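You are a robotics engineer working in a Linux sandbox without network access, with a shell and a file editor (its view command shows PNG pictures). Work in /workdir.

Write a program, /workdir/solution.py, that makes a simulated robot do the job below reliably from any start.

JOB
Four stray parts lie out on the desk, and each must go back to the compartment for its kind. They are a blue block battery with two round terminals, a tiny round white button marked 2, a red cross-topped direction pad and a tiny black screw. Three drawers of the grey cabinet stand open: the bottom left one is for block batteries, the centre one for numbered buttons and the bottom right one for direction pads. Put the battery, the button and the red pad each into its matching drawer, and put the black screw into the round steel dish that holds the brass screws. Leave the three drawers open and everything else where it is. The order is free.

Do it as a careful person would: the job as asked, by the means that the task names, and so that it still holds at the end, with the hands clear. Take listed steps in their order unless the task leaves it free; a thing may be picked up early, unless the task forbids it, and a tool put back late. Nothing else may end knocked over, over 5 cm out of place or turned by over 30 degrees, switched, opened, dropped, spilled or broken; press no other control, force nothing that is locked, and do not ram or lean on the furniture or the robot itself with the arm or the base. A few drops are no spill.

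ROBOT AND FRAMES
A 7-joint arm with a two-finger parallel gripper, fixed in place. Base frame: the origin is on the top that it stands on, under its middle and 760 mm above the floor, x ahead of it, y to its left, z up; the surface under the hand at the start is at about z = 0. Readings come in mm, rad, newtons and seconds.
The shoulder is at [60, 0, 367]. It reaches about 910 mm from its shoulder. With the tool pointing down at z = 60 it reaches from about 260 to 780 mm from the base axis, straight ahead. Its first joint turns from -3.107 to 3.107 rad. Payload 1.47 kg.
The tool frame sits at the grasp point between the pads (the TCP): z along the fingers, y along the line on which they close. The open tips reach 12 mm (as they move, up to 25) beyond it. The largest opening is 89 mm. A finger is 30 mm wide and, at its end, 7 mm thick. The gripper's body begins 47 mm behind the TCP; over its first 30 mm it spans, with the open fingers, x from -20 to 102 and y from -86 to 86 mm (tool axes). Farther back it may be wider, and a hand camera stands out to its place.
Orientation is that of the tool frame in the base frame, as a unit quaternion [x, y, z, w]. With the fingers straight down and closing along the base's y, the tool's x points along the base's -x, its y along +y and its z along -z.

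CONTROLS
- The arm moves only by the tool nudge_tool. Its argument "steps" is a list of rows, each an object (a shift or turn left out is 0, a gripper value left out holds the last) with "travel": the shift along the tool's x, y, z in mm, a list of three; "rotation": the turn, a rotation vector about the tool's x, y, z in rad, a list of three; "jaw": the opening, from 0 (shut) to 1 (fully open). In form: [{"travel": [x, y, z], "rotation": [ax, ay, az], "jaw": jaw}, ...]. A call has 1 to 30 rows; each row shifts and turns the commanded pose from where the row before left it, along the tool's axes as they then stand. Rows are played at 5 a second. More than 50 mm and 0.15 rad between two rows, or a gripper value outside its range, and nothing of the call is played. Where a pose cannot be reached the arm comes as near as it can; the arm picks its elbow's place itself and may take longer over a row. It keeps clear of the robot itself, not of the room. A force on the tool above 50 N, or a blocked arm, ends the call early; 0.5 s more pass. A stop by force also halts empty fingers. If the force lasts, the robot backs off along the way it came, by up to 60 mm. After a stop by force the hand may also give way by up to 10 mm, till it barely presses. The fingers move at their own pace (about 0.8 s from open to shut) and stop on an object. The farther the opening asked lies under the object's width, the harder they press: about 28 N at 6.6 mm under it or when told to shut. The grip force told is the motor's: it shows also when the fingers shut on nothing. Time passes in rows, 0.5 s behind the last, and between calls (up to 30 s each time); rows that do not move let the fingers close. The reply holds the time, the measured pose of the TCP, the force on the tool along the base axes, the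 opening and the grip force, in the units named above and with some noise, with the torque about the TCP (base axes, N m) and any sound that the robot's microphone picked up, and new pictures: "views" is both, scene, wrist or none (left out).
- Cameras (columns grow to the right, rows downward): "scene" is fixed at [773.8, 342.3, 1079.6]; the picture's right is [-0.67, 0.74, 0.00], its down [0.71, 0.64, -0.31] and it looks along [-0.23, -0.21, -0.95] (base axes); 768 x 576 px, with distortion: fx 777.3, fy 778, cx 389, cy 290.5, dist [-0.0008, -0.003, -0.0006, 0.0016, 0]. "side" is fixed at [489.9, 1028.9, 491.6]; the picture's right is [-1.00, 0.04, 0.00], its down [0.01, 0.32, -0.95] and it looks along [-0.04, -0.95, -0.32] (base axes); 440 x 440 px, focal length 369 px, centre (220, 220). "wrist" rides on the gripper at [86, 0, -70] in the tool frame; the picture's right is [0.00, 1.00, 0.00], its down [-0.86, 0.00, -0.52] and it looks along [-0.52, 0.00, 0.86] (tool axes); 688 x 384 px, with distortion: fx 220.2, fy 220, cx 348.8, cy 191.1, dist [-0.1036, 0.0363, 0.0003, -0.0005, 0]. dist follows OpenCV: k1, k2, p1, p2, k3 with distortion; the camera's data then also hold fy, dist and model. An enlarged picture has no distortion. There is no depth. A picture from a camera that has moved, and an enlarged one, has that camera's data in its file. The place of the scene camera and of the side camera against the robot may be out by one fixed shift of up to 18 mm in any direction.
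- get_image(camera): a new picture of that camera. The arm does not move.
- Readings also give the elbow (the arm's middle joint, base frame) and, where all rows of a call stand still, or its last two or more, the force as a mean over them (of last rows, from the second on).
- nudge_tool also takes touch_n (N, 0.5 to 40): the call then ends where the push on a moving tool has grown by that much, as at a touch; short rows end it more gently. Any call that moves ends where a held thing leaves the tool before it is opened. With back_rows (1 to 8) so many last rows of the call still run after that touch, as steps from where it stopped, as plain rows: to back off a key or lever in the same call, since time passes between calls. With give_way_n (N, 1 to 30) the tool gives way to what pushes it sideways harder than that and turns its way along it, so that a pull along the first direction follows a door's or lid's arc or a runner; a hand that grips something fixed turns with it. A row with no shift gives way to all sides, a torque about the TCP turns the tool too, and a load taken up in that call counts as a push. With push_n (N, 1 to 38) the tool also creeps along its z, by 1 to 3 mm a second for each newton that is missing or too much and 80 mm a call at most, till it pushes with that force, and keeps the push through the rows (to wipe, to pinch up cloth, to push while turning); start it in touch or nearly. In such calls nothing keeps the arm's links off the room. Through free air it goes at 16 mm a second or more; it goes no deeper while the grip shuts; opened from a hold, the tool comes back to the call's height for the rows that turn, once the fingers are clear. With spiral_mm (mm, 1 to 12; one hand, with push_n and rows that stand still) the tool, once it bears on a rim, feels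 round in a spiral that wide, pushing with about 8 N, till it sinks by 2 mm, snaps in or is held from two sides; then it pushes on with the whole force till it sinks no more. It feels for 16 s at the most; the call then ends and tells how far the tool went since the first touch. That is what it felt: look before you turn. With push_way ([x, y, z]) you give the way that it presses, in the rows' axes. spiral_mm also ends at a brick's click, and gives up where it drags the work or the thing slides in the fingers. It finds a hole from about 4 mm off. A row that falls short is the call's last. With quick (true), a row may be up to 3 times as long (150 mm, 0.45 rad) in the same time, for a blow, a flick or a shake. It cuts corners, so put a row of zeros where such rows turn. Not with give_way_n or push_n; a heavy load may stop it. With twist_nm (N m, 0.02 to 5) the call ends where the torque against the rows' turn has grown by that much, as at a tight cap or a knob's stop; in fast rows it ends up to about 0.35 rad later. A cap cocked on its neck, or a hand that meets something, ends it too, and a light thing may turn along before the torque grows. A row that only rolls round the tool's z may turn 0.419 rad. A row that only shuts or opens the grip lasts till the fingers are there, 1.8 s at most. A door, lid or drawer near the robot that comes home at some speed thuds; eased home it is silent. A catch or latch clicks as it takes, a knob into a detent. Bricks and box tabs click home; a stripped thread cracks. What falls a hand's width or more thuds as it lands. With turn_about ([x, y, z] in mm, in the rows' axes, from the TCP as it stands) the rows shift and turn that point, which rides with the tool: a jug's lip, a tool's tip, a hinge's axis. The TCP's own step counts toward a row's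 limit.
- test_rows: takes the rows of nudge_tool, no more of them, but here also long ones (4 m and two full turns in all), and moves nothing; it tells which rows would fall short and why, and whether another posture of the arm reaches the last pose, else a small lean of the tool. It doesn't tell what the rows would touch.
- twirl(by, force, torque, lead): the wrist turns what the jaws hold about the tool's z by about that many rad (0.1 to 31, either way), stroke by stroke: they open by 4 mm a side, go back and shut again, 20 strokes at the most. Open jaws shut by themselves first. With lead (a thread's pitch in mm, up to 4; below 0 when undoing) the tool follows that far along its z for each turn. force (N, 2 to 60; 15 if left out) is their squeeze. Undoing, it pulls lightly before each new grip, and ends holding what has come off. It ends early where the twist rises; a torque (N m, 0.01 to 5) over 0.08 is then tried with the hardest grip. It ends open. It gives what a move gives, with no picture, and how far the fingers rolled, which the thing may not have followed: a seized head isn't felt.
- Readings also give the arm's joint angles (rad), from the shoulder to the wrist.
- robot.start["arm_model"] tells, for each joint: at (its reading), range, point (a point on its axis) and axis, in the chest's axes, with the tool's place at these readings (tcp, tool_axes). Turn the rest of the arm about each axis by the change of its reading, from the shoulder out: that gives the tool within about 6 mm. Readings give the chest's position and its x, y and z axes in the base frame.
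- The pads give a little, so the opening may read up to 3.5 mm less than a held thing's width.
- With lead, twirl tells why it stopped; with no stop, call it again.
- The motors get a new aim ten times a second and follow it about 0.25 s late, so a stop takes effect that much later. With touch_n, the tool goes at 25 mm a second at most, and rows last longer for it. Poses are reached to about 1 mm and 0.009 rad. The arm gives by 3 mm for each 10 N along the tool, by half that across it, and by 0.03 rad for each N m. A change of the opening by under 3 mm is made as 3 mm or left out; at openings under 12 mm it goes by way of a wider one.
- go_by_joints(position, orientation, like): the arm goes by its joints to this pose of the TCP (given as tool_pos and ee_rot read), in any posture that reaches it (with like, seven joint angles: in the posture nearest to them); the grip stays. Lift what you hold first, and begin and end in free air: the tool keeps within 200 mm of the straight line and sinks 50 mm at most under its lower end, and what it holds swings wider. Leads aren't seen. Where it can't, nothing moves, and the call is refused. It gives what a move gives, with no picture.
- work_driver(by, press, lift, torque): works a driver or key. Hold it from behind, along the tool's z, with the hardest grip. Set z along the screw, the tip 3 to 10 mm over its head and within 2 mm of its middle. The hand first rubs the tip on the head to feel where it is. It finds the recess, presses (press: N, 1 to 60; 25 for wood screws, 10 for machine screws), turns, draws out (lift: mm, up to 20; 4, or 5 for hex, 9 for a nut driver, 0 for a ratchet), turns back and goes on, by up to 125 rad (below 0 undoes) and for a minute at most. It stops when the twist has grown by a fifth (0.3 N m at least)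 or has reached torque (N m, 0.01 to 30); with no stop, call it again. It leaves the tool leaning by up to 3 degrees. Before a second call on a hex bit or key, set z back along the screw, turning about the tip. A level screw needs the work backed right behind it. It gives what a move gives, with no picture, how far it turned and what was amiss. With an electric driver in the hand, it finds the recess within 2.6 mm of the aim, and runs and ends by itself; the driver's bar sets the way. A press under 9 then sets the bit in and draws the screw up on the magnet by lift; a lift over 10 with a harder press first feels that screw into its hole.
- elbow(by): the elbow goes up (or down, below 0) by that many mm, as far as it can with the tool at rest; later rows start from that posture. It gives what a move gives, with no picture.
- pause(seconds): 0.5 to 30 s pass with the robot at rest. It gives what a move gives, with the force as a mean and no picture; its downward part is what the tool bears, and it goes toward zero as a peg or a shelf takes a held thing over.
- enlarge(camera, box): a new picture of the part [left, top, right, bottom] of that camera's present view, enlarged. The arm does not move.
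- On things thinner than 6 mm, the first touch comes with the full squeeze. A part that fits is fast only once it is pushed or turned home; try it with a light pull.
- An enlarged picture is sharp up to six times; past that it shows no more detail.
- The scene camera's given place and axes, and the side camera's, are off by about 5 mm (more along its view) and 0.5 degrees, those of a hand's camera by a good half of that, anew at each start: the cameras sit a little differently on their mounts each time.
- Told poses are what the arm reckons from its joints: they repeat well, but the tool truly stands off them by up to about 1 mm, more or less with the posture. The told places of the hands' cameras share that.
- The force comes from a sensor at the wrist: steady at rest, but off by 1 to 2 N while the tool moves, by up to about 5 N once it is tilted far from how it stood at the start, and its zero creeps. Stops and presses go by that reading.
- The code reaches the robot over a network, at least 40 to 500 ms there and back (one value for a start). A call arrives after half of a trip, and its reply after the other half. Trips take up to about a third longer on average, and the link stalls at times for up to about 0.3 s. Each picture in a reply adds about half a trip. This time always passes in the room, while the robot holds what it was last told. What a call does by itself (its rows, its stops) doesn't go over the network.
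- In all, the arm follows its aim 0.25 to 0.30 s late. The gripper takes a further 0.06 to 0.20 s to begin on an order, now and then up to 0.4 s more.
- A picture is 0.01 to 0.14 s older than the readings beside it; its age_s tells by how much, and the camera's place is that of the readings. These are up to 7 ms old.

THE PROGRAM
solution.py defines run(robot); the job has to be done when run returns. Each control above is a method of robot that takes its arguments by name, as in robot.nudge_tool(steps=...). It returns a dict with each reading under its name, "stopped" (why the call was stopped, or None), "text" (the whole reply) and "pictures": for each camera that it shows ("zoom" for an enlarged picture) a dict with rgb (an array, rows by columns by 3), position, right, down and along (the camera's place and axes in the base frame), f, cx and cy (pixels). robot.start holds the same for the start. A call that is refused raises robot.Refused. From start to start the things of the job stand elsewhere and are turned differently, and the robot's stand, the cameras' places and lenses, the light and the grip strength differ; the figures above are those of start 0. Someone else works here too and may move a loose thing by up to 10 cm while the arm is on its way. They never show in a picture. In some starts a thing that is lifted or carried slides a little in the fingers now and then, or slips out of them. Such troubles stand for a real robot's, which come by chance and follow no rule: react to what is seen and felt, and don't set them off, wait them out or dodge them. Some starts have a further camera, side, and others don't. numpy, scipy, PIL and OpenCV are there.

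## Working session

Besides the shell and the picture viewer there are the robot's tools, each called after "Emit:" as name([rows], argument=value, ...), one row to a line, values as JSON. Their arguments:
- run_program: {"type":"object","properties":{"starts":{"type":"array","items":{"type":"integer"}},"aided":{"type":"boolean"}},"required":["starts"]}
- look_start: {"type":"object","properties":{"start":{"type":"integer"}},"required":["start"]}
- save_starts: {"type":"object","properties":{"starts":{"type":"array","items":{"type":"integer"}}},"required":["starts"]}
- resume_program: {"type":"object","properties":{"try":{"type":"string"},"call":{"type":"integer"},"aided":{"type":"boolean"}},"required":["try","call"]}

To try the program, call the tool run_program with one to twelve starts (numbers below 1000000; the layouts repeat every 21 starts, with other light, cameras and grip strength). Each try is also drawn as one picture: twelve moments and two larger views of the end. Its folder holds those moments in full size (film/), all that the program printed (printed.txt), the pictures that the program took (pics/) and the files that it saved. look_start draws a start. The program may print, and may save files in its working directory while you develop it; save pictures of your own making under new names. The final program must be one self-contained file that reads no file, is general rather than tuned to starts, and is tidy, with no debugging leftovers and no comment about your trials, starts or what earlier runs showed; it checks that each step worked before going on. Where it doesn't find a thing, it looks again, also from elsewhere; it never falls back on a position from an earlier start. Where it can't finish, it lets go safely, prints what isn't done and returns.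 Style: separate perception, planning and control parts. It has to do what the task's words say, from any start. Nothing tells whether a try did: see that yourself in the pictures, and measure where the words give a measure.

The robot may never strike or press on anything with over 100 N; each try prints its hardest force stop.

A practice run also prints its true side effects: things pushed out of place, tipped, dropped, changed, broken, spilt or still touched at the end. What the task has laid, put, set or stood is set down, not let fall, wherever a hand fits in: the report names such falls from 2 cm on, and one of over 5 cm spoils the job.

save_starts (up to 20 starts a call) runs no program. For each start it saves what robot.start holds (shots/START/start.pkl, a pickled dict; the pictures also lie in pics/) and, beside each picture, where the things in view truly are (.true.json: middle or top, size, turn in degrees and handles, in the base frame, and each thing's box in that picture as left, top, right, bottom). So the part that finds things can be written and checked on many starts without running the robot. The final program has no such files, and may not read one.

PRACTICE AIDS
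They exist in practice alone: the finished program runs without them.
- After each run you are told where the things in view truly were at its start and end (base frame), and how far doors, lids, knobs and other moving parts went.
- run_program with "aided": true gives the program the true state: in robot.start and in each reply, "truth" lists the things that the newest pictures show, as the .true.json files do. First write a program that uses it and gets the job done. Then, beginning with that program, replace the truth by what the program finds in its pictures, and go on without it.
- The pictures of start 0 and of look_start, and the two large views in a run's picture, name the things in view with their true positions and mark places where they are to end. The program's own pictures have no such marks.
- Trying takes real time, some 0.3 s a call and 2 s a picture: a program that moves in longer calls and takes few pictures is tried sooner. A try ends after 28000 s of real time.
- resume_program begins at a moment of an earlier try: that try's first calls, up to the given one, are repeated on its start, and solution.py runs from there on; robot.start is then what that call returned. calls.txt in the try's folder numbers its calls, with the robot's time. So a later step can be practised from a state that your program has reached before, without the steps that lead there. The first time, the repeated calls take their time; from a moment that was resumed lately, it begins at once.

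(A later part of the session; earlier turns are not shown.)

```bash
cd /workdir && cat src/a_models.py src/d_control.py
```

```text
"""Put four stray parts back: battery, button and direction pad into their drawers, screw into the dish.

Sections: models (shapes of the hand, the cabinet and the parts), perception (pictures to poses),
planning (poses to collision-free motions), control (motions to robot calls) and the job itself.
Lengths are in mm and angles in rad, in the base frame unless a name says otherwise.

A "stance" is a tool pose as six numbers: x, y, z, azimuth of the tool's x, roll of the closing line
out of the level, and tilt about the closing line (roll = tilt = 0: fingers straight down).
"""
from contextlib import suppress
from dataclasses import dataclass, field, replace
from functools import lru_cache
from itertools import islice, product

import cv2
import numpy as np
from scipy.ndimage import map_coordinates
from scipy.optimize import least_squares, minimize
from scipy.spatial.transform import Rotation

# ======================================================================================================
# Models
# ======================================================================================================

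UP = np.array([0.0, 0.0, 1.0])
CORNER_SIGNS = np.array(list(product((-1.0, 1.0), repeat=3)))

MAX_OPENING = 88.9
# The edges of a finger that the hand's camera sees against the desk, as (x, out from the pad, on from the tip).
FINGER_OUTLINE = [[(13.8, 8.6, -11), (13.8, 8.6, -3.5)], [(14.7, 7, -1.5), (14.7, 2.5, -1.5)],
                  [(10, 0, -2.4), (-10, 0, -2.4)], [(-13.8, 0, -8), (-13.8, 0, -36)]]
DRAWER_PITCH, ROW_PITCH = 116.0, 77.0
DRAWER_HALF, DRAWER_WALL = 54.0, 3.0
DRAWER_FRONT, CABINET_FRONT = 75.0, -45.0
DRAWER_BOTTOM, DRAWER_FLOOR, DRAWER_RIM = 8.0, 12.0, 76.0
HANDLE_HALF, HANDLE_DEPTH, HANDLE_HEIGHT = 32.5, 16.0, 47.0
LABEL_HEIGHT = 26.0
CABINET_HALF, CABINET_TOP = 181.0, 238.0
DISH_RADIUS, DISH_RIM, DISH_FLOOR, DISH_FLOOR_RADIUS = 49.5, 24.0, 14.5, 40.0
DISH_SIZE = (2 * DISH_RADIUS, 2 * DISH_RADIUS, DISH_RIM)
STAND = np.array([[[-280.0, -228.0, 68.0], [147.0, 228.0, 102.0]],
                  [[-25.0, -85.0, 0.0], [135.0, 85.0, 440.0]]])

# (column, row) of each part's drawer; columns count to the right as one faces the cabinet.
DRAWER_OF = {"battery": (-1, 0), "button": (0, 1), "pad": (1, 0)}
CENTRE_DRAWER = DRAWER_OF["button"]
# Length, width and height of each part as it normally rests; the battery's is without its terminals.
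PART_SIZE = {"battery": (26.0, 17.5, 45.0), "button": (10.0, 10.0, 10.0),
             "pad": (25.0, 25.0, 8.0), "screw": (7.5, 4.0, 4.0)}
# How far over the desk the fingertips stay when they take a part; the button's flange passes under them.
TIP_HEIGHT = {"battery": 2.0, "button": 2.5, "pad": 1.0, "screw": 0.0}


class Trouble(Exception):
    """A step did not work; the message says what was noticed."""


class Dropped(Trouble):
    """The held part has left the fingers."""


class FellShort(Trouble):
    """The arm could not take on a stance from the posture that it was in."""


def unit(vector):
    return vector / np.maximum(np.linalg.norm(vector, axis=-1, keepdims=True), 1e-9)


def wrap(angle):
    return (angle + np.pi) % (2 * np.pi) - np.pi


def heading(azimuth):
    return np.stack([np.cos(azimuth), np.sin(azimuth), np.zeros_like(azimuth)], axis=-1)


def yaw_matrix(yaw):
    return Rotation.from_rotvec([0.0, 0.0, yaw]).as_matrix()


def attitude(stance):
    """Rotation matrices of one or many stances."""
    return Rotation.from_euler("ZXY", stance[..., 3:] + [0.0, np.pi, 0.0]).as_matrix()


def to_stance(position, axes):
    return np.r_[position, np.arctan2(axes[0, 1], -axes[1, 1]), -np.arcsin(np.clip(axes[2, 1], -1, 1)),
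                 np.arctan2(axes[2, 0], -axes[2, 2])]


def shifted(stance, shift):
    moved = np.array(stance, float)
    moved[..., :3] += shift
    return moved


def box(x, y, z):
    """An axis-aligned box as [lowest corner, highest corner]."""
    return np.sort(np.array([x, y, z], float).T, axis=0)


def box_corners(boxes):
    return boxes.mean(-2)[..., None, :] + CORNER_SIGNS * np.diff(boxes, axis=-2) / 2


def box_edge_points(boxes, spacing):
    points = []
    for corners in box_corners(boxes):
        for i, bit in product(range(8), (1, 2, 4)):
            if not i & bit:
                count = int(np.linalg.norm(corners[i + bit] - corners[i]) / spacing) + 2
                points.append(np.linspace(corners[i], corners[i + bit], count))
    return np.unique(np.concatenate(points).round(1), axis=0)


def fingertip(opening):
    """How far the fingertips reach beyond the TCP: they swing on a 55 mm linkage."""
    return np.sqrt(55.0 ** 2 - (opening / 2 - 9.0) ** 2) - 29.9


def hand_boxes(opening):
    """The hand in the tool frame: fingertips, fingers, linkage, body, camera and wrist."""
    half, tip = opening / 2, fingertip(opening)
    finger = [(15.5, half, half + 7.5, 11, 0), (16, half, half + 15, 43, 8), (16, half - 2, half + 23, 50, 43),
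              (16, half - 4, half + 31, 72, 50), (7.5, half + 20, half + 42, 80, 57),
              (7.5, 40, min(half + 52, 86), 95, 63)]
    boxes = [box((-x, x), (side * y0, side * y1), (tip - back, tip - front))
             for x, y0, y1, back, front in finger for side in (-1, 1)]
    boxes += [box((-26, 29), (-52, 52), (-75, -45)), box((-31, 34), (-52, 52), (-110, -75)),
              box((-39, 39), (-50, 50), (-150, -110)), box((-58, -30), (-22, 22), (-123, -82)),
              box((73, 111), (-16, 16), (-104, -67)), box((34, 75), (-6, 6), (-131, -94)),
              box((-42, 42), (-42, 42), (-295, -150))]
    return np.array(boxes)


@dataclass
class Lens:
    """Place and axes (right, down, along) of the hand's camera in the tool frame."""
    position: np.ndarray
    axes: np.ndarray


@dataclass
class Part:
    """A loose part resting on a level surface; its length lies along yaw."""
    kind: str
    centre: np.ndarray
    yaw: float
    size: tuple
    quality: float = 1.0

    @property
    def floor(self):
        return self.centre[2] - self.size[2] / 2

    @property
    def is_round(self):
        return self.size[0] == self.size[1]

    @property
    def is_toppled(self):
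        return self.size != PART_SIZE[self.kind]

    @property
    def radius(self):
        return self.size[0] / 2 if self.is_round else np.hypot(*self.size[:2]) / 2

    def lies_like(self, other):
        """Whether two measurements of a part agree well enough for one grasp to serve both."""
        turned = 0.0 if self.is_round else abs(wrap(2 * (self.yaw - other.yaw))) / 2
        apart = np.linalg.norm(self.centre - other.centre)
        return self.size == other.size and apart < (8.0 if turned < 0.25 else 5.0)

    def corners(self):
        return self.centre + (CORNER_SIGNS * self.size / 2) @ yaw_matrix(self.yaw).T


@dataclass
class Cabinet:
    """The drawer cabinet. Its frame lies on the desk under the open centre drawer, x out of the front."""
    origin: np.ndarray
    yaw: float
    pushed_in: dict = field(default_factory=dict)

    @property
    def axes(self):
        return yaw_matrix(self.yaw)

    @property
    def outward(self):
        return heading(self.yaw)

    def to_base(self, local):
        return np.asarray(local, float) @ self.axes.T + self.origin

    def to_local(self, point):
        return (np.asarray(point, float) - self.origin) @ self.axes

    def with_push(self, drawer, distance):
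        """The cabinet with one of its open drawers slid in so far."""
        return replace(self, pushed_in={**self.pushed_in, drawer: distance})

    def front(self, drawer):
        if drawer not in DRAWER_OF.values():
            return CABINET_FRONT
        return DRAWER_FRONT - self.pushed_in.get(drawer, 0.0)

    def overhangs(self, point):
        """Whether a place on the desk lies under the centre drawer or close before it."""
        x, y, _ = self.to_local(point)
        return x < self.front(CENTRE_DRAWER) + HANDLE_DEPTH + 8 and abs(y) < DRAWER_PITCH - DRAWER_HALF

    def inside(self, drawer):
        """The part of an open drawer's inside that stands out of the cabinet, in the cabinet's frame."""
        y, z, half = drawer[0] * DRAWER_PITCH, drawer[1] * ROW_PITCH, DRAWER_HALF - DRAWER_WALL
        return box((CABINET_FRONT, self.front(drawer) - DRAWER_WALL), (y - half, y + half),
                   (z + DRAWER_FLOOR, z + DRAWER_RIM))

    def boxes(self, hollow=None, held=None):
        """Solid boxes in the cabinet's frame; the drawer `hollow` is given by its walls, `held` lacks its handle."""
        boxes = [box((-215, CABINET_FRONT), (-CABINET_HALF, CABINET_HALF), (0, CABINET_TOP))]
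        for drawer in product((-1, 0, 1), (0, 1, 2)):
            y, z, front = drawer[0] * DRAWER_PITCH, drawer[1] * ROW_PITCH, self.front(drawer)
            width, height = (y - DRAWER_HALF, y + DRAWER_HALF), (z + DRAWER_BOTTOM, z + DRAWER_RIM)
            if drawer != held:
                boxes.append(box((front, front + HANDLE_DEPTH), (y - HANDLE_HALF, y + HANDLE_HALF),
                                 (z + HANDLE_HEIGHT - 5, z + HANDLE_HEIGHT + 4)))
            if drawer == hollow:
                boxes.append(box((front - DRAWER_WALL, front), width, height))
                boxes += [box((CABINET_FRONT, front), (edge, edge - side * DRAWER_WALL), height)
                          for side, edge in zip((-1, 1), width)]
            elif drawer in DRAWER_OF.values():
                boxes.append(box((CABINET_FRONT, front), width, height))
        return np.array(boxes)

    @staticmethod
    def keep_out():
        """Room left to the wall with what stands along it, and to the shelf over the cabinet."""
        return np.array([box((-900, -90), (-2000, 2000), (0, 1500)), box((-900, 15), (-2000, 2000), (560, 1500))])


class ArmModel:
    """The arm's reach, from the joint axes that the robot reports."""

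    def __init__(self, start):
        model = start["arm_model"]
        chest, chest_axes = np.array(start["chest position"]), np.array(start["chest axes"])
        _, self.shoulder, _, elbow, _, wrist, _ = np.array(model["point"]) @ chest_axes + chest
        self.upper_arm, self.forearm = np.linalg.norm(elbow - self.shoulder), np.linalg.norm(wrist - elbow)
        to_wrist = np.array(model["tool_axes"]) @ np.subtract(model["point"][5], model["tcp"])
        self.wrist_back, self.wrist_aside = -to_wrist[2], np.hypot(*to_wrist[:2])

    def elbow(self, wrist):
        """Where the elbow stands when it is upright over the line from the shoulder to the wrist."""
        offset = wrist - self.shoulder
        span = np.linalg.norm(offset, axis=-1, keepdims=True)
        raised = (self.upper_arm ** 2 + span ** 2 - self.forearm ** 2) / (2 * self.upper_arm * span)
        pitch = np.arcsin(offset[..., 2:] / span) + np.arccos(np.clip(raised, -1, 1))
        return self.shoulder + self.upper_arm * (unit(offset * [1, 1, 0]) * np.cos(pitch) + UP * np.sin(pitch))

    def wrist(self, stances):
        """Where the wrist joint would be, and how far the last joint would be turned from its middle."""
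        axes = attitude(stances)
        along = axes[..., 2]
        wrist = behind = stances[..., :3] - self.wrist_back * along
        for _ in range(2):
            inward = self.elbow(wrist) - behind
            aside = unit(inward - along * (inward * along).sum(-1, keepdims=True))
            wrist = behind + self.wrist_aside * aside
        return wrist, np.arccos(np.clip(-(aside * axes[..., 0]).sum(-1), -1, 1))

    def slack(self, stances):
        """How far stances lie within the arm's reach: 30 is at ease, and below zero is out of it.

        A steeply tilted hand may bend the wrist down or to either side, but not up: there it would turn over.
        """
        wrist, twist = self.wrist(stances)
        offset = wrist - self.shoulder
        outer = self.upper_arm + self.forearm - 4 - np.linalg.norm(offset, axis=-1)
        inner = (np.linalg.norm(offset[..., :2], axis=-1) - 145) / 4
        across = unit(np.cross(UP, offset))
        sideways, downward = ((attitude(stances)[..., 2] * way).sum(-1)
                              for way in (across, np.cross(across, unit(wrist - self.elbow(wrist)))))
        bend = downward + 0.7 * np.abs(sideways) - 0.15 + 3 * np.maximum(0.4 - np.abs(stances[..., 5]), 0)
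        return np.min([outer, inner, 30 * (2.8 - twist), 100 * bend], axis=0)
# ======================================================================================================
# Control
# ======================================================================================================

# Longest row in mm: in free travel, with a part in the fingers, in tight places, and feeling for a surface.
BRISK, GENTLE, CAUTIOUS, CREEPING = 42.0, 24.0, 6.0, 1.0
MM_PER_RAD = 300.0
ROWS_PER_CALL = 30


class Hand:
    """The arm with its gripper and camera. The azimuth in `stance` counts on past a full turn."""

    def __init__(self, robot):
        self.robot = robot
        self.stance, self.held_width = np.zeros(6), None
        self.note(robot.start, 0.0)
        self.first_picture = robot.start["pictures"]["wrist"]
        camera, axes = View(self.first_picture), attitude(self.stance)
        self.lens = Lens((camera.position - self.stance[:3]) @ axes, axes.T @ camera.axes)
        self.mount_error = np.zeros(3)

    @property
    def is_contorted(self):
        """Whether the elbow has drifted far to one side, or the wrist has turned over."""
        return abs(self.joints[2]) > 0.9 or abs(self.joints[4]) > 1.9 or self.joints[5] < -0.4

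    def call(self, control, **arguments):
        try:
            return getattr(self.robot, control)(**arguments)
        except self.robot.Refused as refusal:
            raise Trouble(f"the robot refused {control}: {refusal}") from refusal

    def note(self, reply, azimuth):
        self.stance = to_stance(reply["tool_pos"], Rotation.from_quat(reply["ee_rot"]).as_matrix())
        self.stance[3] = azimuth + wrap(self.stance[3] - azimuth)
        self.opening, self.grip_force, self.joints = reply["width"], reply["gripper_force"], reply["joint angles"]

    def rows(self, stances):
        """Rows that lead from the present stance through the given ones."""
        stances = np.vstack([self.stance, stances])
        axes = attitude(stances)
        travels = (np.diff(stances[:, :3], axis=0)[:, None] @ axes[:-1])[:, 0]
        turns = Rotation.from_matrix(axes[:-1].transpose(0, 2, 1) @ axes[1:]).as_rotvec()
        return [{"travel": travel.tolist(), "rotation": turn.tolist()} for travel, turn in zip(travels, turns)]

    def aligned(self, stances):
        """Stances shifted by whole turns so that the first of them continues the present azimuth."""
        stances = np.array(stances, float, ndmin=2)
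        stances[:, 3] += 2 * np.pi * round((self.stance[3] - stances[0, 3]) / (2 * np.pi))
        return stances

    def can_follow(self, *paths):
        """Whether the arm reaches every stance along paths that follow on from one another."""
        stances = [self.stance]
        for path in paths:
            path = np.array(path, float, ndmin=2)
            path[:, 3] += 2 * np.pi * round((stances[-1][3] - path[0, 3]) / (2 * np.pi))
            for goal in path:
                stances += list(np.linspace(stances[-1], goal, int(np.ceil(leg_size(stances[-1], goal) / 330 - 0.01)) + 1)[1:])
        try:
            return len(stances) == 1 or not self.call("test_rows", steps=self.rows(stances[1:])).get("would fall short")
        except Trouble:
            return False

    def move(self, goal, pace=BRISK, touch=None, **options):
        """Go straight to a stance; with `touch` (N), stop at a contact and tell whether there was one."""
        if touch is not None:
            options["touch_n"] = touch
        origin, size = self.stance, leg_size(self.stance, goal)
        if size < 0.8:
            return False
        rows_needed = size / pace * (1.0 if touch else np.pi / 2)
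        calls = int(np.ceil(rows_needed / (ROWS_PER_CALL - 2)))
        for end in np.linspace(origin, goal, calls + 1)[1:]:
            shares = np.linspace(0, 1, int(rows_needed / calls) + (2 if touch else 4))[1:, None]
            shares = shares if touch else (1 - np.cos(np.pi * shares)) / 2
            reply = self.call("nudge_tool", steps=self.rows(self.stance + shares * (end - self.stance)), **options)
            self.note(reply, end[3])
            self.check_hold(reply)
            if reply["stopped"] and touch and "force" in reply["stopped"]:
                return True
            if reply["stopped"]:
                raise Trouble(f"the arm was stopped ({reply['stopped']})")
            if leg_size(self.stance, end) > 12 and "give_way_n" not in options:
                raise FellShort("the arm did not get where it was sent")
        return False

    def check_hold(self, reply):
        if self.held_width is None:
            return
        if "left the tool" in (reply["stopped"] or "") or self.opening < max(0.45 * self.held_width, 1.0):
            self.held_width = None
            raise Dropped("the part slipped out of the fingers")

    def follow(self, stances, pace=BRISK):
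        """Go along a path that begins where the hand is."""
        for goal in self.aligned(stances)[1:]:
            self.move(goal, pace)

    def jump(self, stance, joints):
        """Go to a stance by the joints, in the posture nearest to the given one; failing that, roll the tool first."""
        goal = {"position": stance[:3].tolist(), "like": list(joints),
                "orientation": Rotation.from_matrix(attitude(stance)).as_quat().tolist()}
        try:
            reply = self.call("go_by_joints", **goal)
        except Trouble:
            roll = [{"rotation": [0.0, 0.0, 0.7 * (joints[6] - self.joints[6]) / ROWS_PER_CALL]}] * ROWS_PER_CALL
            self.note(self.call("nudge_tool", steps=roll), stance[3])
            reply = self.call("go_by_joints", **goal)
        self.note(reply, stance[3])
        if reply["stopped"]:
            raise Trouble(f"the arm was stopped ({reply['stopped']})")

    def open(self, opening):
        self.held_width = None
        if abs(opening - self.opening) > 1.5 or self.grip_force > 5:
            self.note(self.call("nudge_tool", steps=[{"jaw": min(opening / MAX_OPENING, 1.0)}]), self.stance[3])

    def grip(self, narrowest, widest, **options):
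        """Shut the fingers, and make sure that they stopped on something of about the width expected."""
        self.note(self.call("nudge_tool", steps=[{"jaw": 0.0}], **options), self.stance[3])
        if not max(narrowest - 5.0, 1.8) < self.opening < widest + 4.0:
            raise Trouble(f"the fingers closed to {self.opening:.1f} mm instead of {widest:.0f} mm")
        self.held_width = self.opening

    def look(self, points=None):
        """An enlarged picture from the hand's camera that frames the given points, or all that it sees."""
        axes = attitude(self.stance)
        camera_axes = dict(zip(("right", "down", "along"), (axes @ self.lens.axes).T))
        whole = View({**self.first_picture, **camera_axes, "position": self.stance[:3] + axes @ self.lens.position})
        middle, half = whole.size / 2, whole.size / 2
        if points is not None:
            pixels = np.clip(whole.project(points), 0, whole.size)
            half = half * np.clip((np.ptp(pixels, axis=0) / whole.size).max(), 1 / 6, 1.0)
            middle = np.clip((pixels.min(0) + pixels.max(0)) / 2, half, whole.size - half)
        frame = np.clip(np.r_[middle - half, middle + half], 0, np.tile(whole.size, 2))
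        view = View(self.call("enlarge", camera="wrist", box=frame.tolist())["pictures"]["zoom"], None, self.mount_error)
        axes = view.axes @ self.lens.axes.T
        view.tool = (view.told_position - axes @ self.lens.position, axes, self.opening)
        return view

    def look_at_fingers(self):
        tips = hand_boxes(self.opening)[:4] + np.array([[-6.0], [6.0]])
        return self.look(box_corners(tips[:2]).reshape(-1, 3) @ attitude(self.stance).T + self.stance[:3])


def leg_size(start, goal):
    """Length of a leg in mm, or its turn in the same measure if that is more."""
    return max(np.linalg.norm(goal[:3] - start[:3]), MM_PER_RAD * np.abs(goal[3:] - start[3:]).sum())
```

```bash
cd /workdir && sed -n 1,330p src/b_perception.py
```

```text
# ======================================================================================================
# Perception
# ======================================================================================================

class View:
    """A picture with its camera. For the hand's camera, `tool` is the TCP, its axes and the opening."""

    def __init__(self, picture, tool=None, mount_error=np.zeros(3)):
        self.rgb = picture["rgb"]
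        self.axes = np.array([picture["right"], picture["down"], picture["along"]], float).T
        self.told_position = np.array(picture["position"], float)
        self.focal = np.array([picture["f"], picture.get("fy") or picture["f"]], float)
        self.centre = np.array([picture["cx"], picture["cy"]], float)
        self.distortion = picture.get("dist")
        self.tool = tool
        self.mount_error = mount_error

    @property
    def position(self):
        return self.told_position + (0.0 if self.tool is None else self.tool[1] @ self.mount_error)

    @property
    def size(self):
        return np.array(self.rgb.shape[1::-1])

    def project(self, points):
        """Pixels of points; those behind or far beside the camera come out far outside the picture."""
        local = (np.asarray(points, float) - self.position) @ self.axes
        flat = local[..., :2] / np.maximum(local[..., 2:], 1e-3)
        square = np.minimum((flat ** 2).sum(-1, keepdims=True), 9.0)
        if self.distortion is not None:
            flat = flat * (1 + self.distortion[0] * square + self.distortion[1] * square ** 2)
        return np.where(local[..., 2:] > 1.0, np.clip(flat * self.focal + self.centre, -1e4, 1e4), -1e4)

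    def on_level(self, pixels, height):
        """Where the rays of pixels of an undistorted picture meet a level plane."""
        rays = self.rays(pixels)
        return self.position + rays * (height - self.position[2]) / np.minimum(rays[..., 2:], -1e-3)

    def mm_per_pixel(self, points):
        return (np.asarray(points) - self.position) @ self.axes[:, 2] / self.focal[0]

    def sample(self, image, points, border=0.0):
        """Values of an image of this view at a grid of points."""
        pixels = self.project(points).astype(np.float32)
        return cv2.remap(image, pixels[..., 0], pixels[..., 1], cv2.INTER_LINEAR, borderValue=(border,) * 3)

    def logs(self, blur=0.8, white=1.0, black=10):
        """Logarithms of the three colours, whose differences depend little on the amount of light."""
        return np.log(cv2.GaussianBlur((self.rgb / white).astype(np.float32), (0, 0), blur) + black)

    def rays(self, pixels):
        """Directions through pixels of an undistorted picture, scaled to unit depth."""
        flat = (np.asarray(pixels, float) - self.centre) / self.focal
        return np.concatenate([flat, np.ones_like(flat[..., :1])], axis=-1) @ self.axes.T

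    def outline(self, corner_sets):
        """Mask of the pixels that convex bodies cover."""
        mask = np.zeros(self.rgb.shape[:2], np.uint8)
        for corners in corner_sets:
            ahead = corners[(corners - self.position) @ self.axes[:, 2] > 5]
            if len(ahead) >= 3:
                cv2.fillConvexPoly(mask, cv2.convexHull((self.project(ahead) * 8).astype(np.int32)), 1, shift=3)
        return mask > 0

    def hand_mask(self):
        if self.tool is None:
            return np.zeros(self.rgb.shape[:2], bool)
        tcp, axes, opening = self.tool
        boxes = hand_boxes(opening)[:13] + np.array([[-2.0], [2.0]])
        return self.outline(box_corners(boxes) @ axes.T + tcp)

    def sees(self, points, cabinet=None, hollow=None):
        """Which points lie in the picture and are hidden neither by the hand nor by the cabinet."""
        pixels = self.project(points).round().astype(int)
        seen = ((pixels >= 2) & (pixels < self.size - 2)).all(-1)
        pixels = np.clip(pixels, 0, self.size - 1)
        seen &= ~self.hand_mask()[pixels[..., 1], pixels[..., 0]]
        if cabinet is not None:
            seen &= ~sight_blocked(cabinet.to_local(self.position), cabinet.to_local(points),
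                                   cabinet.boxes(hollow) + np.array([[0.8], [-0.8]]))
        return seen


def sight_blocked(eyes, points, boxes):
    """Whether the lines from eyes to points pass through any of the axis-aligned boxes."""
    inverse = 1 / np.where(np.abs(points - eyes) < 1e-6, 1e-6, points - eyes)
    blocked = np.zeros(inverse.shape[:-1], bool)
    for low, high in boxes:
        first, second = (low - eyes) * inverse, (high - eyes) * inverse
        enter, leave = np.minimum(first, second).max(-1), np.maximum(first, second).min(-1)
        blocked |= (enter < leave) & (enter < 1) & (leave > 0)
    return blocked


class Raster:
    """A square grid on a level plane; rows run along y and columns along x."""

    def __init__(self, centre, half_width, cell):
        self.cell = cell
        self.count = int(2 * half_width / cell) + 1
        self.corner = np.asarray(centre, float)[:2] - half_width

    def points(self, height):
        x, y = np.meshgrid(*(start + self.cell * np.arange(self.count) for start in self.corner))
        return np.stack([x, y, np.full_like(x, height)], axis=-1)

    def index(self, points):
        cells = np.clip(((points[..., :2] - self.corner) / self.cell + 0.5).astype(int), 0, self.count - 1)
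        return cells[..., 1], cells[..., 0]


def disc(radius):
    size = 2 * max(int(round(radius)), 0) + 1
    return cv2.getStructuringElement(cv2.MORPH_ELLIPSE, (size, size))


def morph(mask, operation, radius):
    return cv2.morphologyEx(mask.astype(np.uint8), operation, disc(radius)) > 0


def local_background(logs, pixels):
    """Median of a log image over windows about `pixels` wide."""
    shrink = max(pixels / 31, 1.0)
    small = cv2.resize(logs, None, fx=1 / shrink, fy=1 / shrink, interpolation=cv2.INTER_AREA)
    coded = np.clip((small - 2.2) * 72 + 0.5, 0, 255).astype(np.uint8)
    median = cv2.medianBlur(coded, int(pixels / shrink) | 1).astype(np.float32) / 72 + 2.2
    return cv2.resize(median, logs.shape[1::-1], interpolation=cv2.INTER_LINEAR)


def sample_lines(lines, spacing):
    """Points along line segments, with their directions."""
    points, directions = [], []
    for start, end in np.array(lines, float):
        count = max(int(np.linalg.norm(end - start) / spacing), 3)
        points.append(np.linspace(start, end, count))
        directions.append(np.tile(unit(end - start), (count, 1)))
    return np.concatenate(points), np.concatenate(directions)


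def fit_edges(views, model, start, spread, reaches, visible):
    """Move a model's edges onto the edges of pictures.

    model(view, parameters) gives points on its edges and their directions, visible(view, points,
    parameters) tells which of them to use, and `reaches` are the distances searched in successive
    rounds. Returns the parameters and the share of the visible points that found an edge.
    """
    start = np.array(start, float)
    parameters, images = start, [view.logs() for view in views]
    for reach in reaches:
        matches, tried = [], 0
        for view, image in zip(views, images):
            points, directions = model(view, parameters)
            used = np.flatnonzero(visible(view, points, parameters))
            pixels, scale = view.project(points[used]), view.mm_per_pixel(points[used])
            normals = unit(view.project(points[used] + directions[used]) - pixels)[:, ::-1] * [-1, 1]
            offsets = np.linspace(-1, 1, 41) * np.maximum(reach / scale, 2.0)[:, None]
            sides = [pixels[:, None] + (offsets + side)[..., None] * normals[:, None] for side in (-0.8, 0.8)]
            before, after = ([map_coordinates(image[..., c], [s[..., 1], s[..., 0]], order=1, mode="nearest")
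                              for c in range(3)] for s in sides)
            step = np.linalg.norm(np.array(after) - before, axis=0)
            best = (step * np.exp(-0.7 * np.linspace(-1, 1, 41) ** 2)).argmax(1)
            rows = np.arange(len(used))
            found = (step[rows, best] > 0.08) & (best > 1) & (best < 39)
            targets = pixels + offsets[rows, best, None] * normals
            matches.append((view, used[found], targets[found], normals[found] * scale[found, None]))
            tried += len(used)

        def misses(values):
            return np.concatenate([((view.project(model(view, values)[0][used]) - targets) * normals).sum(1)
                                   for view, used, targets, normals in matches])

        parameters = least_squares(lambda values: np.r_[misses(values), (values - start) / spread], parameters,
                                   loss="cauchy", f_scale=reach / 4, x_scale=spread).x
    return parameters, (np.abs(misses(parameters)) < 0.5 * reaches[-1]).sum() / max(tried, 30)


def measure_mount_error(views):
    """Offset of the hand's camera from its told place, in tool axes, from the outline of the fingers."""
    def model(view, error):
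        tcp, axes, opening = view.tool
        half, tip, lines = opening / 2, fingertip(opening), []
        for side in (-1, 1):
            lines += [[(x, side * (half + y), tip + z) for x, y, z in line] for line in FINGER_OUTLINE]
        points, directions = sample_lines(lines, 1.5)
        return (points - error + view.mount_error) @ axes.T + tcp, directions @ axes.T

    def visible(view, points, _):
        return ((view.project(points) > 8) & (view.project(points) < view.size - 8)).all(-1)

    def darkness(error):
        """Contrast between a fringe just outside the outline and one just inside it."""
        total = 0.0
        for view, image in zip(views, images):
            points, directions = model(view, error)
            pixels = view.project(points)
            normals = unit(view.project(points + directions) - pixels)[:, ::-1] * [-1, 1]
            normals *= np.repeat([-1, 1], len(points) // 2)[:, None] * 0.8 / view.mm_per_pixel(points)[:, None]
            outer, inner = (map_coordinates(image, (pixels + side * normals).T[::-1], order=1, mode="nearest")
                            for side in (1, -1))
            total += np.clip(outer - inner, -0.6, 0.6).sum()
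        return total

    images = [view.logs(2.0).mean(-1) for view in views]
    coarse = max((np.array(error) for error in product(np.arange(-6, 6.1, 1.5), repeat=3)), key=darkness)
    return fit_edges(views, model, coarse, np.full(3, 3.0), (1.5, 1.0, 0.7), visible)


def guess_cabinet(views, around=np.zeros(3), half_width=1000.0, cell=4.0, yaws=np.radians(np.arange(0, 360, 3))):
    """The cabinet pose that best explains the yellow drawer labels, and how many labels support it."""
    raster, probe = Raster(around, half_width, cell), Cabinet(np.zeros(3), 0.0)
    rows = []
    for row in range(3):
        grid, evidence = raster.points(LABEL_HEIGHT + row * ROW_PITCH), 0.0
        for view in views:
            red, green, blue = np.moveaxis(view.logs(), -1, 0)
            yellow = view.sample(green - blue - np.abs(red - green), grid)
            yellow = cv2.GaussianBlur(yellow, (0, 0), 4.0 / cell)
            yellow = cv2.morphologyEx(yellow, cv2.MORPH_TOPHAT, np.ones((int(70 / cell),) * 2, np.uint8))
            evidence = np.maximum(evidence, np.tanh(np.maximum(yellow - 0.03, 0) / 0.12))
        rows.append(evidence)
    best = (-np.inf, None)
    for yaw in yaws:
        score = 0.0
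        for drawer in product((-1, 0, 1), (0, 1, 2)):
            for aside, weight in ((-17, 0.5), (17, 0.5), (-48, -0.4), (48, -0.4)):
                shift = yaw_matrix(yaw)[:2, :2] @ [probe.front(drawer), drawer[0] * DRAWER_PITCH + aside]
                score = score + weight * np.roll(rows[drawer[1]], -np.round(shift / cell).astype(int), (1, 0))
        origins = raster.points(0.0)
        score[origins @ heading(yaw) > -150] = -np.inf
        peak = np.unravel_index(score.argmax(), score.shape)
        best = max(best, (score[peak], Cabinet(origins[peak], yaw)), key=lambda item: item[0])
    return best[1], best[0]


def drawer_lines(cabinet, drawer, depth=100.0):
    """The edges of an open drawer: its front's foot and sides, its rim back to a depth, and its handle's lip."""
    y, z, front = drawer[0] * DRAWER_PITCH, drawer[1] * ROW_PITCH, cabinet.front(drawer)
    foot, rim, lip = z + DRAWER_BOTTOM, z + DRAWER_RIM, front + HANDLE_DEPTH
    lines = [[(front, y - 45, foot), (front, y + 45, foot)], [(front - 2, y - 45, rim), (front - 2, y + 45, rim)],
             [(lip, y - 28, z + HANDLE_HEIGHT), (lip, y + 28, z + HANDLE_HEIGHT)]]
    for side in (-1, 1):
        edge, wall = y + side * DRAWER_HALF, y + side * (DRAWER_HALF - 1)
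        lines.append([(front - 2, edge, foot + 5), (front - 2, edge, rim - 5)])
        lines.append([(max(front - depth, CABINET_FRONT + 2), wall, rim), (front - 7, wall, rim)])
    return lines


def fit_cabinet(views, guess, reaches=(6.0, 4.0, 2.5, 2.0)):
    """Refine a cabinet pose on the edges of its open drawers; also gives the share of edges found.

    What error is left in the place and the aim of the hand's camera is fitted along with it.
    """
    points, directions = sample_lines(sum((drawer_lines(guess, d) for d in DRAWER_OF.values()), []), 5.0)

    def posed(values):
        return replace(guess, origin=np.r_[values[:2], 0.0], yaw=values[2])

    def model(view, values):
        shift, turn = values[3:].reshape(2, 3) @ view.tool[1].T
        edges = posed(values).to_base(points) - shift
        return edges - np.cross(turn, edges - view.position), directions @ posed(values).axes.T

    def visible(view, _, values):
        return view.sees(posed(values).to_base(points), posed(values))

    start, spread = np.r_[guess.origin[:2], guess.yaw, np.zeros(6)], np.r_[10, 10, 0.06, [0.3] * 3, [0.001] * 3]
    values, share = fit_edges(views, model, start, spread, reaches, visible)
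    return posed(values), share


def measure_push(view, cabinet, drawer):
    """From a view from above, how far a drawer is slid in: where its front's outline lies best on the edges."""
    logs, pushes, scores = view.logs(1.0), np.arange(-6.0, 121.0), []
    lip = HANDLE_DEPTH, HANDLE_HEIGHT
    lines = [[(x, -half, z), (x, half, z)] for (x, z), half in
             ((lip, HANDLE_HALF), ((0, DRAWER_RIM), DRAWER_HALF - 4), ((-DRAWER_WALL, DRAWER_FLOOR), DRAWER_HALF - 8))]
    lines += [[(8, y, HANDLE_HEIGHT), (HANDLE_DEPTH, y, HANDLE_HEIGHT)] for y in (-HANDLE_HALF, HANDLE_HALF)]
    outline, directions = sample_lines(lines, 2.0)
    for push in pushes:
        moved = cabinet.with_push(drawer, push)
        points = moved.to_base(outline + (moved.front(drawer), drawer[0] * DRAWER_PITCH, drawer[1] * ROW_PITCH))
        across = 1.5 * unit(np.cross(directions @ moved.axes.T, points - view.position))
        before, after = view.sample(logs, np.array([points - across, points + across]))
        steps = np.tanh(np.linalg.norm(after - before, axis=1) / 0.25)[view.sees(points + 5 * UP, moved, drawer)]
        scores.append(steps.sum() / max(len(steps), 0.7 * len(points)))
    return float(pushes[np.argmax(scores)])


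def measure_white(view, cabinet):
    """The colour of the light, from the grey fronts of the open drawers."""
    spots = cabinet.to_base([(DRAWER_FRONT, column * DRAWER_PITCH + y, row * ROW_PITCH + z)
                             for column, row in DRAWER_OF.values() for y in range(-44, 45, 4) for z in (60, 64, 68)])
    colours = view.sample(view.rgb, spots[None])[0][view.sees(spots, cabinet)] + 1.0
    return np.median(colours / colours[:, 1:2], axis=0)


def warmth_and_hue(view, white):
    """For each pixel, how far its colour lies from blue towards orange, and from yellow towards red."""
    red, green, blue = np.moveaxis(view.logs(1.2, white, 3), -1, 0)
    return red - blue, red - 2 * green + blue


def wood_mask(view, white, least_warmth=0.18):
    """Pixels with the desk's hue, be they shaded or paled by a sheen."""
    warmth, hue = warmth_and_hue(view, white)
    light = view.logs(1.2).mean(-1)
    return (warmth > least_warmth) & (warmth < 0.95) & (hue > -0.1) & (hue < 0.15) & (light > np.median(light) - 1.3)


def is_blue(logs):
    return (logs[..., 2] - logs[..., 0] > 0.42) & (logs[..., 2] - logs[..., 1] > 0.28)


def part_mask(view, logs, kind, scale):
    """Pixels with the colour of a kind of part; `scale` is mm per pixel."""
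    red, green, blue = np.moveaxis(logs, -1, 0)
    if kind == "battery":
        mask = morph(is_blue(logs), cv2.MORPH_OPEN, 0.5 / scale)
    elif kind == "pad":
        mask = red - green > 0.62
    else:
        contrast = logs - local_background(logs, (45 if kind == "button" else 22) / scale)
        if kind == "button":
            mask = (contrast[..., 2] - contrast[..., 0] > 0.14) & (contrast[..., 2] > 0.03) & (red - blue < 0.3)
        else:
            mask = contrast.mean(-1) < np.interp(scale, (0.3, 1.0), (-0.7, -0.35))
    gap = {"battery": 4.0, "pad": 0.0, "button": 1.5, "screw": 0.7}[kind]
    return morph(mask, cv2.MORPH_CLOSE, gap / scale) & ~view.hand_mask()
```

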